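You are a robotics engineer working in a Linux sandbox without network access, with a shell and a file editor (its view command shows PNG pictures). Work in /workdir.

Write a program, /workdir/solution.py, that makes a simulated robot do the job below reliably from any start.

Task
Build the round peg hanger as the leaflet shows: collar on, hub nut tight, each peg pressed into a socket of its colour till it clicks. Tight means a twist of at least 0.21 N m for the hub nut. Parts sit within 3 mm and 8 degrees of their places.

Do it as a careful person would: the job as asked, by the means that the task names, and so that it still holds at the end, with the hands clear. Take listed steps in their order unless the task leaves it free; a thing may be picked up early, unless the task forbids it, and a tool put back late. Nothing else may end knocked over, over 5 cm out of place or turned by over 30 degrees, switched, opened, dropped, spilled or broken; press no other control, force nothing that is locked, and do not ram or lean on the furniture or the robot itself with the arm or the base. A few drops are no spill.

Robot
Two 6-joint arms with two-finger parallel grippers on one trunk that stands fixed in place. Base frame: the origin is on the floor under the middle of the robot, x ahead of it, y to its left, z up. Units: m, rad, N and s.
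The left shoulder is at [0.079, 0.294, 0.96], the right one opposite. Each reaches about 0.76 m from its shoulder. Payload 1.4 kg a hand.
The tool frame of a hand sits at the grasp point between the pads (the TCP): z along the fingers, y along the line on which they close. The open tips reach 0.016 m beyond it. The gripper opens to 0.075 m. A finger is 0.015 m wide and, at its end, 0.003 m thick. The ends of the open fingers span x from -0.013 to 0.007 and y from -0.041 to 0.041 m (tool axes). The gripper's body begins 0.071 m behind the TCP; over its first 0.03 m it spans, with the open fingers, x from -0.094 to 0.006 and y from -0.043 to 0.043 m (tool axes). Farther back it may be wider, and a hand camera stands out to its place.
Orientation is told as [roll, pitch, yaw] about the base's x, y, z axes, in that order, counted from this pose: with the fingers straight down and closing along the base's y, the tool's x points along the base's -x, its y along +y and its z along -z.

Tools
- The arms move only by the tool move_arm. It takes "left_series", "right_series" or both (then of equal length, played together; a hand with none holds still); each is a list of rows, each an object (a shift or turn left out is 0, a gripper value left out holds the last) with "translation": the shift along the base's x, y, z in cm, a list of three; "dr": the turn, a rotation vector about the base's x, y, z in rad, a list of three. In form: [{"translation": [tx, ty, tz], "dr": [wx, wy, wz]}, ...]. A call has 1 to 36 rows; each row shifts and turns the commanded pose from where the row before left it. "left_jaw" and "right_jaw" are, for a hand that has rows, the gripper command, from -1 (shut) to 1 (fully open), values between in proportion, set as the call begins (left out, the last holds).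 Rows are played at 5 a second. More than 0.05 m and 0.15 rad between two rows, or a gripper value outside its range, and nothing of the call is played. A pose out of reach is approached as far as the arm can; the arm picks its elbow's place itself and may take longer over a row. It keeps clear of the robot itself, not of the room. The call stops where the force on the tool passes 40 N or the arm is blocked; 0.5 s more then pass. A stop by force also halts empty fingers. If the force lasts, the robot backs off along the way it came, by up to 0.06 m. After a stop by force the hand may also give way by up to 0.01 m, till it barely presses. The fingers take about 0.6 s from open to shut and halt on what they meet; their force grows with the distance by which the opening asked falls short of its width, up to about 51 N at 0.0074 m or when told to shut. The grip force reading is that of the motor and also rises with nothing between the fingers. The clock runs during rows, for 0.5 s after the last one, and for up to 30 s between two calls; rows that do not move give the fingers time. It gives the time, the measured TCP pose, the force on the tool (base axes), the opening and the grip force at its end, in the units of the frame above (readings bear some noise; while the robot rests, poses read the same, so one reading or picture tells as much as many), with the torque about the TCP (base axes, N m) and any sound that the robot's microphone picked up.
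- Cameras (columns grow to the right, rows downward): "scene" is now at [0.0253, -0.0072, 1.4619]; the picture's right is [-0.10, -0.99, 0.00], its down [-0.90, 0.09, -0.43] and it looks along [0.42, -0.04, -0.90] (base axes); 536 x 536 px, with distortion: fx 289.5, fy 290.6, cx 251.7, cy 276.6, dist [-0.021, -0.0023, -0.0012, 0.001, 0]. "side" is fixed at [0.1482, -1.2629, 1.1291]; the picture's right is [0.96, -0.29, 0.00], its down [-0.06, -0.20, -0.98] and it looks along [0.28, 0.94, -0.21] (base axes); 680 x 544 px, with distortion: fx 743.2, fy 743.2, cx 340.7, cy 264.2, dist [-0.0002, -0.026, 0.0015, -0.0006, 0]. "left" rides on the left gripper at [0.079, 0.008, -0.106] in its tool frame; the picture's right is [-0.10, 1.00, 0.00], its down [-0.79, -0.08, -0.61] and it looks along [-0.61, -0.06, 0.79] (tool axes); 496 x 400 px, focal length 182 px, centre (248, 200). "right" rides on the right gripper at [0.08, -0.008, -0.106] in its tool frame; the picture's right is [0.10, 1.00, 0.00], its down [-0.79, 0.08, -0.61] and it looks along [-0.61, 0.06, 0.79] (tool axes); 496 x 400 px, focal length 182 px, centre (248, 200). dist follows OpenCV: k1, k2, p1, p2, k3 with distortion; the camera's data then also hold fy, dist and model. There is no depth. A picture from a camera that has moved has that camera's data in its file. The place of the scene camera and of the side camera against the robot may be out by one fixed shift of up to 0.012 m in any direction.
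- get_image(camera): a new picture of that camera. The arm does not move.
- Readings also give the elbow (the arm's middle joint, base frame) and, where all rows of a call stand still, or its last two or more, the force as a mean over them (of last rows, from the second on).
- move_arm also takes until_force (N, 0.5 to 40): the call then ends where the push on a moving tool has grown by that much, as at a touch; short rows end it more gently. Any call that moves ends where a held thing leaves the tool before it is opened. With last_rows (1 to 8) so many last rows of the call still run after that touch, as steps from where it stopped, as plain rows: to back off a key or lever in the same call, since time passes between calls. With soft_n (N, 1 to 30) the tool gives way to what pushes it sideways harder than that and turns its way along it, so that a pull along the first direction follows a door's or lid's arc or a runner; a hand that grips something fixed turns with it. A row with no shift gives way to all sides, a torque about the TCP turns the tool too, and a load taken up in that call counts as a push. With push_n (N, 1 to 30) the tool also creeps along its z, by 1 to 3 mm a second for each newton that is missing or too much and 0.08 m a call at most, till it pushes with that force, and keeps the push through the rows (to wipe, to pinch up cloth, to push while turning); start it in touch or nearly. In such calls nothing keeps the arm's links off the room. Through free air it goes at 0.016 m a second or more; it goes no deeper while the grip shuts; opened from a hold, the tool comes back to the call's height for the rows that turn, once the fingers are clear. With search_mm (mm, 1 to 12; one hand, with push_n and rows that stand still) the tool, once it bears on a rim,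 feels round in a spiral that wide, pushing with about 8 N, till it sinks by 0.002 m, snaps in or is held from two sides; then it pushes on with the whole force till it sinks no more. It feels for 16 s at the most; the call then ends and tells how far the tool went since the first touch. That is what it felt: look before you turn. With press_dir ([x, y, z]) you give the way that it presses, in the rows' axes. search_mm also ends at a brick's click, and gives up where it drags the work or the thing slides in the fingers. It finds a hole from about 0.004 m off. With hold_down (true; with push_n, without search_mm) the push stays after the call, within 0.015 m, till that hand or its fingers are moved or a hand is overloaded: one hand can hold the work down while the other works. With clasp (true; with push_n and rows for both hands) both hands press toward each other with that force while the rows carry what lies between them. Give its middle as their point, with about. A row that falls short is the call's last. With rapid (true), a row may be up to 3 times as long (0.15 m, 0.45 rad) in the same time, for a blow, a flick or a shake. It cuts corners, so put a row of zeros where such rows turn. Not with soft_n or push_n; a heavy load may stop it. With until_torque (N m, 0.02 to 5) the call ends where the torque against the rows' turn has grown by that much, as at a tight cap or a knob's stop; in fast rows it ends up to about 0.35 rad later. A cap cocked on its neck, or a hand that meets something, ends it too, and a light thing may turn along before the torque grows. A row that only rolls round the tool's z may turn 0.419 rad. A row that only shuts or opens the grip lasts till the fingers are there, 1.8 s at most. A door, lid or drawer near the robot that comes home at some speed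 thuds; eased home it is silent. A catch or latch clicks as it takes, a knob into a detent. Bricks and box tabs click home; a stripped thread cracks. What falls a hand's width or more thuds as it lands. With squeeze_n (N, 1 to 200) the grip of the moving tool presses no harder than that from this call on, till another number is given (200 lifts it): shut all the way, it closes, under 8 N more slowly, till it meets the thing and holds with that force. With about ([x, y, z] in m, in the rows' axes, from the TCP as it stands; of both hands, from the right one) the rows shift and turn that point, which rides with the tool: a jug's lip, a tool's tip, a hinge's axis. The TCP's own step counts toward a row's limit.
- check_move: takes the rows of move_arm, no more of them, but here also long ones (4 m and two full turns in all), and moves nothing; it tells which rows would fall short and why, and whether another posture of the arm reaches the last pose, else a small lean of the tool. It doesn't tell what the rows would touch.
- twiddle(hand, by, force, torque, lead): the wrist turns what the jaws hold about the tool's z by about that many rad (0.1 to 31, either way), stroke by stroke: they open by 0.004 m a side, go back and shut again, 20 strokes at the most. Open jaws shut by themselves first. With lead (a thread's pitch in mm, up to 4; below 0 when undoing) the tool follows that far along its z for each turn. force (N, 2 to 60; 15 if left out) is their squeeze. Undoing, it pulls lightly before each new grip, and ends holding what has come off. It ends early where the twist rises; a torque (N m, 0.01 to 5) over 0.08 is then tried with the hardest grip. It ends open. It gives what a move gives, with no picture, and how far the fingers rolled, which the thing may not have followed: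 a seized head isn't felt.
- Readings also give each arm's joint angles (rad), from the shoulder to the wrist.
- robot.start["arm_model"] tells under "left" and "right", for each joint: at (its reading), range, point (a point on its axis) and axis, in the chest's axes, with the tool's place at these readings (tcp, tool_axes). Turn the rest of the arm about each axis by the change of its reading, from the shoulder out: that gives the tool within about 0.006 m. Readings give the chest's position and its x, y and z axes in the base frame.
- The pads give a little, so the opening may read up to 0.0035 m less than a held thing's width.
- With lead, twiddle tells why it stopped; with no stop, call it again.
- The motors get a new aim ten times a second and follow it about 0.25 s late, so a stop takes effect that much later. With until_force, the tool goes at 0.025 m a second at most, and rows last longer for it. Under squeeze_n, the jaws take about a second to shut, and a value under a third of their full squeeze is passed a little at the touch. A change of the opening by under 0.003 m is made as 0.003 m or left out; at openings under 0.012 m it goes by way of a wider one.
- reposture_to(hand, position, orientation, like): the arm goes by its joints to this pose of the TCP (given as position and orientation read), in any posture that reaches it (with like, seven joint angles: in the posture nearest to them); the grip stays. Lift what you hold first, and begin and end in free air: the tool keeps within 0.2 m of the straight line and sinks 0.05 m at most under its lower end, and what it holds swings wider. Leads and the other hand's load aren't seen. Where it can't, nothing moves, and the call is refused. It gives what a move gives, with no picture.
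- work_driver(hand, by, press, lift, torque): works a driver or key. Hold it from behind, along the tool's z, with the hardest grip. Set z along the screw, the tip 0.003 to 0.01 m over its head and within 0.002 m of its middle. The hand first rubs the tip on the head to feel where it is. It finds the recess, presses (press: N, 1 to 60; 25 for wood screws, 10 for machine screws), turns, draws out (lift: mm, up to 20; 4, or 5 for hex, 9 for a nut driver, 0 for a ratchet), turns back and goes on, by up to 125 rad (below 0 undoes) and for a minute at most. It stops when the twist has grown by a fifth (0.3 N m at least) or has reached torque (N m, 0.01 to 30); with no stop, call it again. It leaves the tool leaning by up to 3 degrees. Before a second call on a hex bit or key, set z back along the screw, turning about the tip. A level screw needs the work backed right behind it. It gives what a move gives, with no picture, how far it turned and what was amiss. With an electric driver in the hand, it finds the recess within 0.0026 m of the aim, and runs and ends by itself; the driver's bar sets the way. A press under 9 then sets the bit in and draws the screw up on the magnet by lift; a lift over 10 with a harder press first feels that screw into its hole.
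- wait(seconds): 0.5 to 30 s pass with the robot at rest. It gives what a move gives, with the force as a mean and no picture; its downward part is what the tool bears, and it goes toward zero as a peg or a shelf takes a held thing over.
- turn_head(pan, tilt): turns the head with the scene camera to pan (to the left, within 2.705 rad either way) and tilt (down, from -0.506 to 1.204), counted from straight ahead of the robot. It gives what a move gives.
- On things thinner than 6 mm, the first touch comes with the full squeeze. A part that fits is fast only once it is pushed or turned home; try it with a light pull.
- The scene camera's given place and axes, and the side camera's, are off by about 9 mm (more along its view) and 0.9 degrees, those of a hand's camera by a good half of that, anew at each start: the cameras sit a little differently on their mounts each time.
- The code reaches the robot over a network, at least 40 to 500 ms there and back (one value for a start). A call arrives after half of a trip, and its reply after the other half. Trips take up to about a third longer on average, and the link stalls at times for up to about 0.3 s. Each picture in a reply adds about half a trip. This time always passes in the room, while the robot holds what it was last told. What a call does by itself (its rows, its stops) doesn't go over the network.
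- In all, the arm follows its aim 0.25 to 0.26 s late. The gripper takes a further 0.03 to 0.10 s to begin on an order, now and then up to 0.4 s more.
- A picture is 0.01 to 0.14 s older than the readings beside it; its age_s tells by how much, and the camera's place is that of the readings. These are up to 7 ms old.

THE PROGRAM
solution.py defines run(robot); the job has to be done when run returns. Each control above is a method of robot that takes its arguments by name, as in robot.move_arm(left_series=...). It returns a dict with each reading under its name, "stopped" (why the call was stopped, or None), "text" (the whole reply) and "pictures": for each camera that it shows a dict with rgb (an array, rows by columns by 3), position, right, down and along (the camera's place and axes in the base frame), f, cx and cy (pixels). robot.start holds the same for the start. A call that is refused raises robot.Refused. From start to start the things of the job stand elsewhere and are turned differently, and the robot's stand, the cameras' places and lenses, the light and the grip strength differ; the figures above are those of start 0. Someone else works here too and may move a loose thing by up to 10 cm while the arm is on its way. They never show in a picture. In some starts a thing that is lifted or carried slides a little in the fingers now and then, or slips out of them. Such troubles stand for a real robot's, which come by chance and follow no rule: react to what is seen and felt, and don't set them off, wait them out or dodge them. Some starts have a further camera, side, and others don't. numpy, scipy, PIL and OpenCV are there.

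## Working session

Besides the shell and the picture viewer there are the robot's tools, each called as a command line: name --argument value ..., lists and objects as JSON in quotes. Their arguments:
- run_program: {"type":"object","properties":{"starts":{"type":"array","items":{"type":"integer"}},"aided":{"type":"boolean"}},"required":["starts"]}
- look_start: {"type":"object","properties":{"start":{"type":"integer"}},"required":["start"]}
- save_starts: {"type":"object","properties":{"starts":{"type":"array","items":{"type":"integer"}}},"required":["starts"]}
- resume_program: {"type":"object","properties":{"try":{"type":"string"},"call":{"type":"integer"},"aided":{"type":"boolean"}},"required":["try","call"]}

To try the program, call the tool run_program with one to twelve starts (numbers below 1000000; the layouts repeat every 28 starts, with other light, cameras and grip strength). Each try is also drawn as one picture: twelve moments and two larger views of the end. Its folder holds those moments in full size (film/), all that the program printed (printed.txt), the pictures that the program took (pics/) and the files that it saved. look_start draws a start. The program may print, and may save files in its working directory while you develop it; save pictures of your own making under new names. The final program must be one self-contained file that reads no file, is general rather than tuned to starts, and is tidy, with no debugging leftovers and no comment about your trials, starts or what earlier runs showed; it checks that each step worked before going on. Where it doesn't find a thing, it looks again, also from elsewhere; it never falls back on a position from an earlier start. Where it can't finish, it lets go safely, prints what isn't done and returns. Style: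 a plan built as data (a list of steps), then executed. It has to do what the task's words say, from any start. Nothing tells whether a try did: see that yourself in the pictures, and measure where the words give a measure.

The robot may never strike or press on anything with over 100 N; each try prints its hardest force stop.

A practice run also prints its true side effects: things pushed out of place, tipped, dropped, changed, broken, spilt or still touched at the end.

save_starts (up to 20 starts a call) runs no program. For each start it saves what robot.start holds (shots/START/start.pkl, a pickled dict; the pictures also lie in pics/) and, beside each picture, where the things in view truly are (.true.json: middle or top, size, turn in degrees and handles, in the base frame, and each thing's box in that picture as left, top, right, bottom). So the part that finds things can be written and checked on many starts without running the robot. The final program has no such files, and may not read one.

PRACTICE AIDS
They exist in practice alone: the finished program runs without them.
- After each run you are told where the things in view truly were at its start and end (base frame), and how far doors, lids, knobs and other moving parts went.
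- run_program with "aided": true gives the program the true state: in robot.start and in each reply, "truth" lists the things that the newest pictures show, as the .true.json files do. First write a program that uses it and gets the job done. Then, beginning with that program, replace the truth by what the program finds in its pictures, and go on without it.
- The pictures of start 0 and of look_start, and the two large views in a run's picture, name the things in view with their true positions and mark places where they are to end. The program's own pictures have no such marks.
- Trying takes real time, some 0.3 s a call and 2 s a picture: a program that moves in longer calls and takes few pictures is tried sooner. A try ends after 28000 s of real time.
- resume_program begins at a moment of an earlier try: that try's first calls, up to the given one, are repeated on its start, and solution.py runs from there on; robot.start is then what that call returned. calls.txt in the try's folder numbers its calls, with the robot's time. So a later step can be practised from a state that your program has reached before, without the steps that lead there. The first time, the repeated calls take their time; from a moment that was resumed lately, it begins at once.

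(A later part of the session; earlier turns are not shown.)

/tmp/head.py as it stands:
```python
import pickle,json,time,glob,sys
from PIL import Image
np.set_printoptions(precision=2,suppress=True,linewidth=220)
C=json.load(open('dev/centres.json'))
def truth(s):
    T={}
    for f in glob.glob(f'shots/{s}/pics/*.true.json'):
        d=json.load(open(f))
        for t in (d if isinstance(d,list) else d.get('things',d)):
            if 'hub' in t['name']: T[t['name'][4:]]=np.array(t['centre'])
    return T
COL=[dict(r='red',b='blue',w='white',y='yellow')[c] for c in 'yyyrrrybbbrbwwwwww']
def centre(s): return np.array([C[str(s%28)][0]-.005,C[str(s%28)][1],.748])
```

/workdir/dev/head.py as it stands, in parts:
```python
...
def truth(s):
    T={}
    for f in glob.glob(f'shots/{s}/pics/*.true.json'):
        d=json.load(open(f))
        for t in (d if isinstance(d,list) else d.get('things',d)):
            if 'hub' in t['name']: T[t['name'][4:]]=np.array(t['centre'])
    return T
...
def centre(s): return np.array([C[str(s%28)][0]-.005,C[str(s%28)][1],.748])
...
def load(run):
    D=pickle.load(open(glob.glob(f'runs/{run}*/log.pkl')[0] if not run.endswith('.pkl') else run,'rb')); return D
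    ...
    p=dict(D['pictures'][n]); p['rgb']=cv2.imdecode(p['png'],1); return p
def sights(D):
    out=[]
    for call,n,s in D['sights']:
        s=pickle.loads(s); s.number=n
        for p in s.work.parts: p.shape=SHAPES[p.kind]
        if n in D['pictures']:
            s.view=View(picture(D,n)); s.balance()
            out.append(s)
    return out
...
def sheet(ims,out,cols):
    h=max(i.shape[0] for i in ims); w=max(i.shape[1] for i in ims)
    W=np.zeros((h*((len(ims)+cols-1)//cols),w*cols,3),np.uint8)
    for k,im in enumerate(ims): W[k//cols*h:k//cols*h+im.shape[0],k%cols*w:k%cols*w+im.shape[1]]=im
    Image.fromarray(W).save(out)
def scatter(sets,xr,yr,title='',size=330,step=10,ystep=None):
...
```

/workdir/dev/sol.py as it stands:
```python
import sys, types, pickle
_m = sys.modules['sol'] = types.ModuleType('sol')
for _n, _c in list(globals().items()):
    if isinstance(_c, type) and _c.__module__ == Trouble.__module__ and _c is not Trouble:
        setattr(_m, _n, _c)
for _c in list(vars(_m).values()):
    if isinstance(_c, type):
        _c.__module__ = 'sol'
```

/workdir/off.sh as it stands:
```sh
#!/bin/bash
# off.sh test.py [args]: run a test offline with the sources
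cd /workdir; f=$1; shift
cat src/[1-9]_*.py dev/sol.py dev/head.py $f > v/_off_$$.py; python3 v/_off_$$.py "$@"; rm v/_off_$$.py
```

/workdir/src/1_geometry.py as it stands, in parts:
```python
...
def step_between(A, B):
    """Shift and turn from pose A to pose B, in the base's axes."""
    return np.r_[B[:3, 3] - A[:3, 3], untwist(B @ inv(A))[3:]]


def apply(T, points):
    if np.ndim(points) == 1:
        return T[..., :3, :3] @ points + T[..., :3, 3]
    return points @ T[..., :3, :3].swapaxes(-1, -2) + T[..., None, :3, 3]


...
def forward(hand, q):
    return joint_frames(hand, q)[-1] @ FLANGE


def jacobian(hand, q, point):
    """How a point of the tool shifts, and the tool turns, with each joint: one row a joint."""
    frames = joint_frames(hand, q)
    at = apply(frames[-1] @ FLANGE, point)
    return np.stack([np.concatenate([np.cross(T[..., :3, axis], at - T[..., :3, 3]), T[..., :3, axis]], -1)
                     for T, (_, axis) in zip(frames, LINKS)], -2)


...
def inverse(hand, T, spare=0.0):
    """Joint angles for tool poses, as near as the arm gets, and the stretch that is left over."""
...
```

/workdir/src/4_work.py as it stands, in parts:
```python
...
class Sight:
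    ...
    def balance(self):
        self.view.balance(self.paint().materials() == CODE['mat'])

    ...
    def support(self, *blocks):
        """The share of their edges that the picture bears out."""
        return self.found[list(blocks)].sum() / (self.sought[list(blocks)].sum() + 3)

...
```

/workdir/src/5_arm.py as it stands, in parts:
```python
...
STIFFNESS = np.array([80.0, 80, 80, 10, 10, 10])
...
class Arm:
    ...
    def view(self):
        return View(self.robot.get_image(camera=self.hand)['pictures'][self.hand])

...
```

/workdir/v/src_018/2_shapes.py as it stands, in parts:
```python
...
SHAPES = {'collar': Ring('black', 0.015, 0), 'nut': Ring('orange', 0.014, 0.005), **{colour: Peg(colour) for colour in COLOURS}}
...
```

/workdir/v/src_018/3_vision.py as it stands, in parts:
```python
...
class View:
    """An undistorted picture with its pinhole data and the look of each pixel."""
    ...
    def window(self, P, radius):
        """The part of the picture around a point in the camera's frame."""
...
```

```bash
cd /workdir && free -g | head -2; nproc; python3 - <<'EOF'
s=open('dev/head.py').read()
s=s.replace('''def sights(D):
    out=[]
    for call,n,s in D['sights']:
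''','''def sights(D,want=None):
    out=[]
    for call,n,s in D['sights']:
        if want is not None and n not in want: continue
''')
open('dev/head.py','w').write(s)
EOF
cat > v/m2.py <<'EOF'
ims=[]
R=[load('019_start%d'%r)['moves'] for r in (102,103,106,111)]
for j in (0,1,2,3,4,5):
    sets=[]; errs=[]
    for M in R:
        m=[m for m in M if m['who']=='glide' and len(m['aims'])==1 and abs(m['aims'][-1][j]-m['a0'][j])>3e-4]
        want=[];got=[];rev=[]
        for k in m:
            da=k['aims'][-1][j]-k['a0'][j]; side=int(da>0)
            w=k['aims'][-1][j]-k['q0'][j]-(k['lag'][1,j] if side else -k['lag'][0,j])
            want.append(w*1000); got.append((k['q']-k['q0'])[j]*1000); rev.append(abs(da-w)>.004)
        want,got,rev=map(np.array,(want,got,rev)); errs.append(np.column_stack([want,got,rev]))
    E=np.vstack(errs); r=E[:,2]>0
    print('J%d'%(j+1),'same',(~r).sum(),'bias %.1f sd %.1f'%((np.sign(E[~r,0])*(E[~r,1]-E[~r,0])).mean(),(E[~r,1]-E[~r,0]).std()),'rev',r.sum(),'bias %.1f sd %.1f'%((np.sign(E[r,0])*(E[r,1]-E[r,0])).mean(),(E[r,1]-E[r,0]).std()))
    if j in (1,3,4): ims.append(scatter([E[~r,:2].T,E[r,:2].T],(-20,20),(-20,20),'J%d wanted/got; blue=reversal'%(j+1),size=340,step=5))
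sheet(ims,'v/m2.png',3)
np.set_printoptions(formatter={'float':lambda x:'%5.1f'%x})
for m in [m for m in R[3] if 176<m['call']<200]: print(m['call'],m['who'][0],len(m['aims']),'da',(m['aims'][-1]-m['a0'])*1000,'dq',(m['q']-m['q0'])*1000,'lead',(m['aims'][-1]-m['q'])*1000)
EOF
./off.sh v/m2.py
```

```text
               total        used        free      shared  buff/cache   available
Mem:               3           0           3           0           0           3
2
J1 same 43 bias -0.6 sd 1.8 rev 29 bias -5.9 sd 6.9
J2 same 53 bias -0.1 sd 3.7 rev 28 bias -19.6 sd 15.8
J3 same 9 bias -1.6 sd 7.6 rev 124 bias -21.0 sd 8.2
J4 same 42 bias -2.5 sd 5.5 rev 136 bias -13.5 sd 8.4
J5 same 40 bias -0.5 sd 2.8 rev 37 bias -10.2 sd 12.6
J6 same 68 bias -1.7 sd 4.0 rev 100 bias -2.8 sd 7.3
178 g 5 da [  3.4  57.4 268.4 -337.4  20.9  -6.6] dq [  5.4  61.7 240.4 -309.0   5.7  -8.6] lead [  2.9   4.0  22.8 -22.6   2.4  -4.7]
180 g 3 da [  0.9   9.2  29.5 -38.6  -0.2  13.8] dq [  1.4   7.1  35.1 -42.7   0.4   0.4] lead [  2.4   6.1  17.2 -18.6   1.9   8.7]
182 g 1 da [  0.0  -0.1   0.0  -3.2   0.0   3.9] dq [ -0.3   0.5   0.7  -1.6   0.1   1.2] lead [  2.8   5.5  16.5 -20.2   1.7  11.5]
184 g 1 da [  0.0   0.0   0.0  -1.6   0.0   4.4] dq [  0.2  -0.1   6.6 -11.8   0.2   8.0] lead [  2.6   5.6   9.9 -10.0   1.5   7.9]
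186 g 1 da [  0.0   0.0   0.0  -4.4   0.0 -15.7] dq [  1.6  -0.1   0.0  -3.1  -1.6  -3.1] lead [  0.9   5.7   9.9 -11.3   3.1  -4.7]
188 p 5 da [ -7.5  13.0  13.5 -14.8 -15.6  -6.7] dq [ -4.8   1.7   9.1 -10.2  -6.4  -8.0] lead [ -1.7  17.0  14.2 -16.0  -6.1  -3.3]
190 p 18 da [  3.1 -18.5   1.4  -0.5   0.2  -0.2] dq [  1.3   3.8  -4.0  -0.1   1.3   0.4] lead [  0.1  -5.3  19.7 -16.4  -7.2  -3.9]
192 p 18 da [  2.3  -0.3   0.1  -1.0  -0.0   0.7] dq [  2.0   0.3  -0.9  -0.2  -3.1   1.0] lead [  0.4  -5.9  20.7 -17.2  -4.1  -4.3]
194 p 18 da [  0.3   0.2  -1.3   0.6  -0.6  -0.1] dq [  1.2   1.0  -2.2   1.4   1.6  -1.1] lead [ -0.6  -6.7  21.6 -18.0  -6.3  -3.3]
196 p 18 da [  1.7   1.2  -2.2   1.4   1.0   1.6] dq [  1.1   2.0  -4.9   5.3  -3.1   1.7] lead [  0.0  -7.5  24.4 -22.0  -2.1  -3.5]
198 g 4 da [ -9.3 -29.3 -56.0  79.5  14.5   0.2] dq [ -5.5 -11.2 -44.6  68.2   8.0   0.1] lead [ -3.7 -25.7  13.0 -10.6   4.4  -3.4]
199 g 3 da [  7.7  37.7  35.1 -48.4   0.8  12.6] dq [  3.4   5.9  26.4 -41.3   2.1   1.8] lead [  0.5   6.1  21.7 -17.6   3.2   7.4]
```

```bash
cd /workdir && cat > v/m4.py <<'EOF'
np.set_printoptions(formatter={'float':lambda x:'%5.1f'%x})
for r in (102,106,111):
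    M=load('019_start%d'%r)['moves']; E=[]
    for m in M:
        J=jacobian(m['hand'],m['q'],np.zeros(3)); l=-(J@np.r_[m['force'],m['torque']])/STIFFNESS*1000; mine=(m['aims'][-1]-m['q'])*1000
        E.append(np.r_[l,mine,m['q'][2]])
        if r==111 and 177<m['call']<187: print(m['call'],'felt',l,'mine',mine,'q3 %.2f'%m['q'][2], 'spare %.1f'%(1000*inverse(m['hand'],forward(m['hand'],m['q']))[1]))
    E=np.array(E); d=E[:,:6]-E[:,6:12]
    print(r,'mean',np.median(d,0),'mad',1.48*np.median(abs(d-np.median(d,0)),0),'step sd',1.48*np.median(abs(np.diff(d,axis=0)),0)/1.41)
M=load('019_start106')['moves']
for m in [m for m in M if 26<m['call']<60]: print(m['call'],m['who'][0],len(m['aims']),'da',(m['aims'][-1]-m['a0'])*1000,'dq',(m['q']-m['q0'])*1000,'lead',(m['aims'][-1]-m['q'])*1000,'%.2f'%m['q'][2])
EOF
./off.sh v/m4.py
```

```text
102 mean [ -0.7   0.5  -0.5  14.8   2.6  -0.7] mad [  3.4  13.1  11.8  73.5  17.3  10.7] step sd [  3.5   7.9   9.3  66.3  15.8   9.1]
106 mean [  0.7  -1.7  -3.1  -2.6  -2.2  -1.6] mad [  3.3  12.4  14.3  91.6  20.3  15.7] step sd [  4.1   9.4  10.8  69.5  15.1  13.4]
178 felt [ -1.2  12.4  10.1  14.4   3.0  -6.5] mine [  2.9   4.0  22.8 -22.6   2.4  -4.7] q3 1.61 spare 116.1
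180 felt [ -0.5   6.9   6.9  16.4   2.2  -1.7] mine [  2.4   6.1  17.2 -18.6   1.9   8.7] q3 1.64 spare 121.9
182 felt [  3.7  10.7  11.5  35.0  16.2   5.3] mine [  2.8   5.5  16.5 -20.2   1.7  11.5] q3 1.64 spare 122.0
184 felt [  2.7   6.2   9.1  34.7   7.9   5.2] mine [  2.6   5.6   9.9 -10.0   1.5   7.9] q3 1.65 spare 123.1
186 felt [ -4.2  11.1   9.6  19.7 -14.1   0.8] mine [  0.9   5.7   9.9 -11.3   3.1  -4.7] q3 1.65 spare 123.1
111 mean [ -1.1   8.4 -30.5  27.0   2.6   7.3] mad [  4.6  15.5  19.3  98.3  14.2  13.4] step sd [  3.3   8.0  10.3  62.9  11.2   8.1]
27 g 4 da [-12.1  43.7 177.1 -231.6   2.5   9.3] dq [-11.0  41.7 162.1 -217.5   3.2   1.5] lead [ -4.7  14.7   5.6 -10.3   8.6  -1.1] 1.15
29 g 4 da [ -1.1  16.1  13.6 -27.7 -26.0   2.3] dq [ -1.7  17.6  12.2 -28.2 -10.5   1.8] lead [ -4.1  13.2   7.1  -9.9  -6.9  -0.6] 1.16
31 g 1 da [  0.0   0.0  -0.4   0.0  20.3  25.4] dq [  0.2  -0.2  11.4 -10.7   4.2  15.3] lead [ -4.3  13.4  -4.8   0.8   9.2   9.5] 1.18
33 g 1 da [  0.2  -0.1   0.0   0.0   1.8 -38.8] dq [ -0.2   1.7  -0.4   0.3   3.8 -26.1] lead [ -4.0  11.6  -4.4   0.5   7.2  -3.2] 1.18
35 p 5 da [ -0.8  15.0  12.1 -22.7   3.3  21.0] dq [ -1.3  11.0   3.1 -15.4   1.1  12.2] lead [ -3.5  15.6   4.6  -6.8   9.4   5.6] 1.18
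37 g 5 da [  0.0 -53.9 -43.6  69.0 -26.6 -10.8] dq [ -1.3 -17.4 -35.3  60.3 -13.1  -1.6] lead [ -2.2 -20.9  -3.6   1.9  -4.1  -3.6] 1.14
38 g 2 da [ -5.0  35.4  41.2 -48.2  24.5  15.6] dq [ -4.2   2.0  21.7 -31.2  10.9   5.7] lead [ -3.0  12.4  15.9 -15.2   9.5   6.3] 1.16
40 g 1 da [  0.0   0.0   3.1   1.4   6.0   7.6] dq [ -1.5  -0.1  13.7  -9.0   6.7   6.9] lead [ -1.6  12.5   5.3  -4.7   8.7   6.9] 1.18
42 p 5 da [  7.7  12.3   9.6 -28.1 -28.8 -18.4] dq [  3.1   4.8  -0.0 -10.2 -14.7  -5.5] lead [  3.0  20.0  14.9 -22.7  -5.3  -5.9] 1.18
44 p 12 da [  8.0 -27.4  -8.0   1.9  23.3  -4.7] dq [  7.4   8.9   5.3 -15.9  13.6  -6.0] lead [  3.6 -16.3   1.6  -4.9   4.4  -4.7] 1.18
46 g 5 da [  1.1 -27.5 -40.3  69.5 -24.5  -0.1] dq [  1.5 -26.7 -26.3  56.0 -10.4  -1.0] lead [  3.2 -17.0 -12.4   8.6  -9.7  -3.8] 1.16
47 g 3 da [-13.6  43.7  31.2 -45.3  25.6  18.3] dq [ -6.1  15.9  18.0 -30.1   7.0  11.5] lead [ -4.3  10.8   0.8  -6.6   8.9   3.1] 1.18
49 g 1 da [ -5.2   0.0   0.0   0.0  -0.0 -19.6] dq [ -3.0   7.1  -5.6   4.4   1.0  -8.9] lead [ -6.6   3.7   6.4 -11.0   7.8  -7.6] 1.17
51 p 5 da [ -0.7  14.1   7.5 -17.0 -20.2  16.7] dq [ -4.9  -1.5   5.4 -15.1  -1.3   2.7] lead [ -2.4  19.3   8.5 -13.0 -11.0   6.3] 1.17
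53 p 12 da [ 14.2 -29.3  -2.6  -1.8  -0.2 -17.2] dq [  7.1   5.1 -12.2  -7.5  -4.9  -0.8] lead [  4.8 -15.1  18.1  -7.2  -6.3 -10.1] 1.16
55 g 4 da [  5.5 -25.6 -42.1  69.4  19.2   0.4] dq [  5.3 -19.3 -21.6  55.3   5.2  -3.4] lead [  4.9 -21.4  -2.4   6.9   7.7  -6.4] 1.14
56 g 3 da [-12.8  54.2   6.6 -33.5 -20.6  14.8] dq [ -5.3  30.9  -7.2 -10.2  -9.0   3.8] lead [ -2.6   1.9  11.4 -16.4  -4.0   4.6] 1.13
58 g 1 da [  0.0   0.0  -2.6   2.3  17.0 -21.8] dq [  0.0  -0.7   1.2  -3.0   5.1 -10.5] lead [ -2.7   2.6   7.7 -11.1   7.9  -6.6] 1.14
```

```bash
cd /workdir && awk '$1>=28 && $1<=50' runs/019_start106/notes.txt | grep -E "look|off" | sed 's/look.*jump/jump/; s/wheel.*//; s/lean.*//' | paste - - | cut -c1-120 | head -14; cat > v/m5.py <<'EOF'
np.set_printoptions(formatter={'float':lambda x:'%5.1f'%x})
rows=[]
for r in (102,103,106,111):
    M=load('019_start%d'%r)['moves']
    for p,m in zip(M,M[1:]):
        da=(m['aims'][-1]-m['a0'])*1000; dq=(m['q']-m['q0'])*1000
        if m['who']=='glide' and len(m['aims'])==1 and abs(da[1:3]).max()<.5:
            x=step_between(forward(m['hand'],m['a0']),forward(m['hand'],m['aims'][-1]))*1000
            rows.append((norm(dq[1:3]),r,m['call'],len(p['aims']),da[[0,3,4,5]],dq[1:4],(m['a0']-m['q0'])[1:4]*1000,x[:3]))
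rows.sort(key=lambda r:-r[0]); print(len(rows),[round(r[0]) for r in rows])
for r in rows[:14]+rows[40:46]: print(r[1:4],'da1456',r[4],'dq234',r[5],'lead0',r[6],'row',r[7])
EOF
./off.sh v/m5.py
```

```text
 28    47 jump [-0.3  0.7 -0.5] 	 30    49 jump [0.8 0.2 0.6] 
 30    49 off air [-0.1 -1.4  3.9] 	 32    51 jump [-0.4  0.1 -0.1] 
 32    51 off air [-0.7  0.6  1.5] 	 34    53 jump [-0.1 -0.4  0.4] 
 34    53 off air [-0.1 -0.2  1.6] 	 36    56 jump [ 0.3  0.5 -0.3] 
 36    56 off down [ 0.2 -0.2 -4.4] 	 39    59 jump [-0.1 -0.4 -0. ] 
 39    59 off air [-2.2 -2.5  5.7] 	 41    61 jump [-0.1  0.4  0. ] 
 41    61 off air [-3.1 -0.2  3. ] 	 43    64 jump [-0.9 -1.2  0.1] 
 43    64 off down [-4.1 -3.  -0.3] 	 45    68 jump [-0.7 -0.1 -0.7] 
 45    68 off star [ 0.2 -0.3 -5.1] 	 48    72 jump [1.7 1.1 0.5] 
 48    72 off air [-1.2  0.9  2. ] 	 50    74 jump [-0.  -0.9  0.9] 
 50    74 off air [-2.2 -1.   1.1] 	
81 [11, 9, 7, 7, 6, 6, 6, 5, 5, 5, 5, 5, 4, 4, 4, 4, 4, 4, 4, 3, 3, 3, 3, 3, 3, 2, 2, 2, 2, 2, 2, 2, 2, 2, 2, 2, 2, 2, 2, 2, 1, 1, 1, 1, 1, 1, 1, 1, 1, 1, 1, 1, 1, 1, 1, 0, 0, 0, 0, 0, 0, 0, 0, 0, 0, 0, 0, 0, 0, 0, 0, 0, 0, 0, 0, 0, 0, 0, 0, 0, 0]
(106, 31, 4) da1456 [  0.0   0.0  20.3  25.4] dq234 [ -0.2  11.4 -10.7] lead0 [ 13.2   7.1  -9.9] row [  2.1   2.4   2.0]
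(106, 49, 3) da1456 [ -5.2   0.0  -0.0 -19.6] dq234 [  7.1  -5.6   4.4] lead0 [ 10.8   0.8  -6.6] row [ -1.4  -2.5  -0.0]
(111, 40, 1) da1456 [  2.5   0.0   0.0  15.4] dq234 [  0.2   7.3  -3.6] lead0 [ 10.7   6.5  -6.0] row [  0.2   0.9  -0.0]
(111, 184, 1) da1456 [  0.0  -1.6   0.0   4.4] dq234 [ -0.1   6.6 -11.8] lead0 [  5.5  16.5 -20.2] row [  0.4  -0.0   0.1]
(111, 224, 1) da1456 [  0.0  -0.4   0.0   3.6] dq234 [  0.5   6.0 -10.7] lead0 [  5.5  17.2 -21.3] row [  0.1  -0.1   0.0]
(111, 50, 3) da1456 [  0.0  -2.5   0.0  23.6] dq234 [  2.5   5.3 -12.2] lead0 [ 12.7   6.6  -7.4] row [  1.4   0.5  -0.2]
(102, 67, 4) da1456 [  0.0   1.1  -7.8  -8.1] dq234 [  0.2   5.9  -8.1] lead0 [  7.7  10.0 -10.6] row [  0.6  -1.0  -0.1]
(111, 147, 1) da1456 [  0.0   0.0  -5.6 -42.2] dq234 [ -0.6   5.5  -3.9] lead0 [  4.8  11.3  -8.2] row [ -0.7  -1.8   0.9]
(103, 74, 1) da1456 [  0.0  -7.0   0.0 -15.3] dq234 [  5.1  -0.1  -0.9] lead0 [ 15.4   2.4  -7.0] row [  1.7  -0.5   0.2]
(111, 507, 1) da1456 [  0.0   3.1  -1.1 -22.8] dq234 [  4.1  -3.0   2.9] lead0 [  0.5  28.4 -23.4] row [ -0.3   0.5   0.0]
(111, 415, 1) da1456 [  0.0   1.9   0.0  -5.7] dq234 [  2.3  -4.3   1.1] lead0 [ -1.5  23.8 -26.2] row [ -0.4  -0.0  -0.1]
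(111, 280, 1) da1456 [  0.0   0.1   0.0 -11.5] dq234 [  4.6  -0.0   0.6] lead0 [  9.4  21.0 -20.3] row [ -0.0   0.5  -0.0]
(111, 340, 1) da1456 [  0.0   3.6   0.0 -43.1] dq234 [  4.3   0.3  -1.5] lead0 [  2.1  28.1 -23.5] row [ -0.7   1.4  -0.2]
(111, 240, 1) da1456 [  0.0 -19.2  -9.0 -19.3] dq234 [ -0.9   4.1 -16.9] lead0 [  5.2  19.8 -14.8] row [  4.8   1.4   0.4]
(111, 302, 1) da1456 [  0.0 -17.6   1.3  30.9] dq234 [  1.4  -0.0  -5.8] lead0 [  4.7  21.6 -12.0] row [  3.8   0.5   0.4]
(111, 44, 1) da1456 [  0.0   0.0  -5.9  -2.3] dq234 [  1.4  -0.2   0.2] lead0 [ 10.8  -0.4  -2.1] row [  0.6  -0.6   0.4]
(111, 203, 1) da1456 [  0.0  -3.3   0.0   5.8] dq234 [ -0.8   1.1  -6.6] lead0 [  3.7  18.2 -19.4] row [  0.8   0.1   0.1]
(111, 145, 1) da1456 [  1.3   0.7   0.0  11.4] dq234 [ -0.1   1.3  -7.0] lead0 [  4.7  12.6 -15.8] row [ -0.0   0.7  -0.0]
(102, 109, 4) da1456 [  0.2   0.0  -3.7 -27.3] dq234 [ -1.0   0.5  -1.0] lead0 [  6.3  10.4  -9.0] row [  1.0   0.4  -0.1]
(111, 136, 1) da1456 [  0.0   0.8   2.2  17.1] dq234 [  0.9   0.4  -2.8] lead0 [  6.9  10.7 -14.1] row [  0.2   0.6  -0.3]
```

```bash
cd /workdir
cat > v/ds.py <<'EOF'
DS=[]
for d in sorted(glob.glob('runs/01[5689]_start*')):
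    r=int(d.split('start')[1])
    try: D=load(d+'/log.pkl')
    except Exception as e: print(d,e); continue
    last={n:s for c,n,s in D['sights'] if n is not None and n<=130}; T=D.get('truth',{}); st=truth(r%28); known={}
    for k in range(131):
        for t in T.get(k,[]):
            if 'hub' in t['name']: known[t['name'][4:]]=(np.array(t['centre']),t['tilt'])
        if k not in last or k not in D['pictures']: continue
        s=pickle.loads(last[k])
        if s.arm is None or not s.support(0,1)>.5: continue
        for kind in ('collar','nut'):
            c,tilt=known.get(kind,(st[kind],-1))
            part=[p for p in s.work.parts if p.kind==kind][0]
            if c[2]>.7635 or part.on not in (None,'bench') or (r==70 and kind=='collar' and k>14): continue
            P=apply(s.poses[0],c-centre(r)); u,v=P[:2]/P[2]*182+[248,200]
            if P[2]>.02 and norm(P)<.27 and 130<u<366 and 60<v<260: DS.append((r,k,kind,c-centre(r),tilt,norm(P),last[k],D['pictures'][k]))
    del D
print(len(DS),sum(d[2]=='collar' for d in DS)); pickle.dump(DS,open('v/ds.pkl','wb'))
EOF
./off.sh v/ds.py; cat >> dev/head.py <<'EOF'
def revive(blob,pic):
    s=pickle.loads(blob); s.view=View({**pic,'rgb':cv2.imdecode(pic['png'],1)})
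    for p in s.work.parts: p.shape=SHAPES[p.kind]
    s.balance(); return s
EOF
cat > v/ds2.py <<'EOF'
DS=pickle.load(open('v/ds.pkl','rb')); ims=[]
for r,k,kind,c,tilt,dist,blob,pic in DS:
    if kind!='collar': continue
    s=revive(blob,pic); w=s.view.window(apply(s.poses[0],c),.035)
    im=cv2.resize(np.clip(w.rgb,0,255).astype(np.uint8),(110,110),interpolation=cv2.INTER_CUBIC); cv2.putText(im,'%d %d %.2f'%(r,k,dist),(1,9),0,.33,(255,255,0)); ims.append(im)
sheet(ims,'v/a.png',12)
EOF
./off.sh v/ds2.py
```

```text
84 38
```

```bash
cd /workdir && ls && wc -l src/*.py dev/*.py
```

```text
__pycache__
build.sh
dev
mont.py
off.sh
pics
runs
shots
solution.py
src
start0
v
   153 src/1_geometry.py
   141 src/2_shapes.py
   255 src/3_vision.py
   215 src/4_work.py
   168 src/5_arm.py
    69 src/6_plan.py
   158 src/7_job.py
   281 src/8_job.py
    27 src/9_run.py
    77 src/debug.py
   112 dev/arm.py
    16 dev/e2.py
    99 dev/e20.py
    24 dev/e3.py
    18 dev/e4.py
    73 dev/e5.py
    33 dev/e6.py
    32 dev/e7.py
    37 dev/e8.py
    24 dev/e9.py
    27 dev/e9b.py
    62 dev/ex.py
    60 dev/fithand.py
    55 dev/fitmodel.py
    56 dev/head.py
    51 dev/kin.py
    88 dev/model.py
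    45 dev/model0.py
     8 dev/sol.py
    34 dev/t1.py
    34 dev/t2.py
   237 dev/vis.py
    29 dev/x.py
    13 dev/x1.py
    23 dev/x2.py
  2834 total
```

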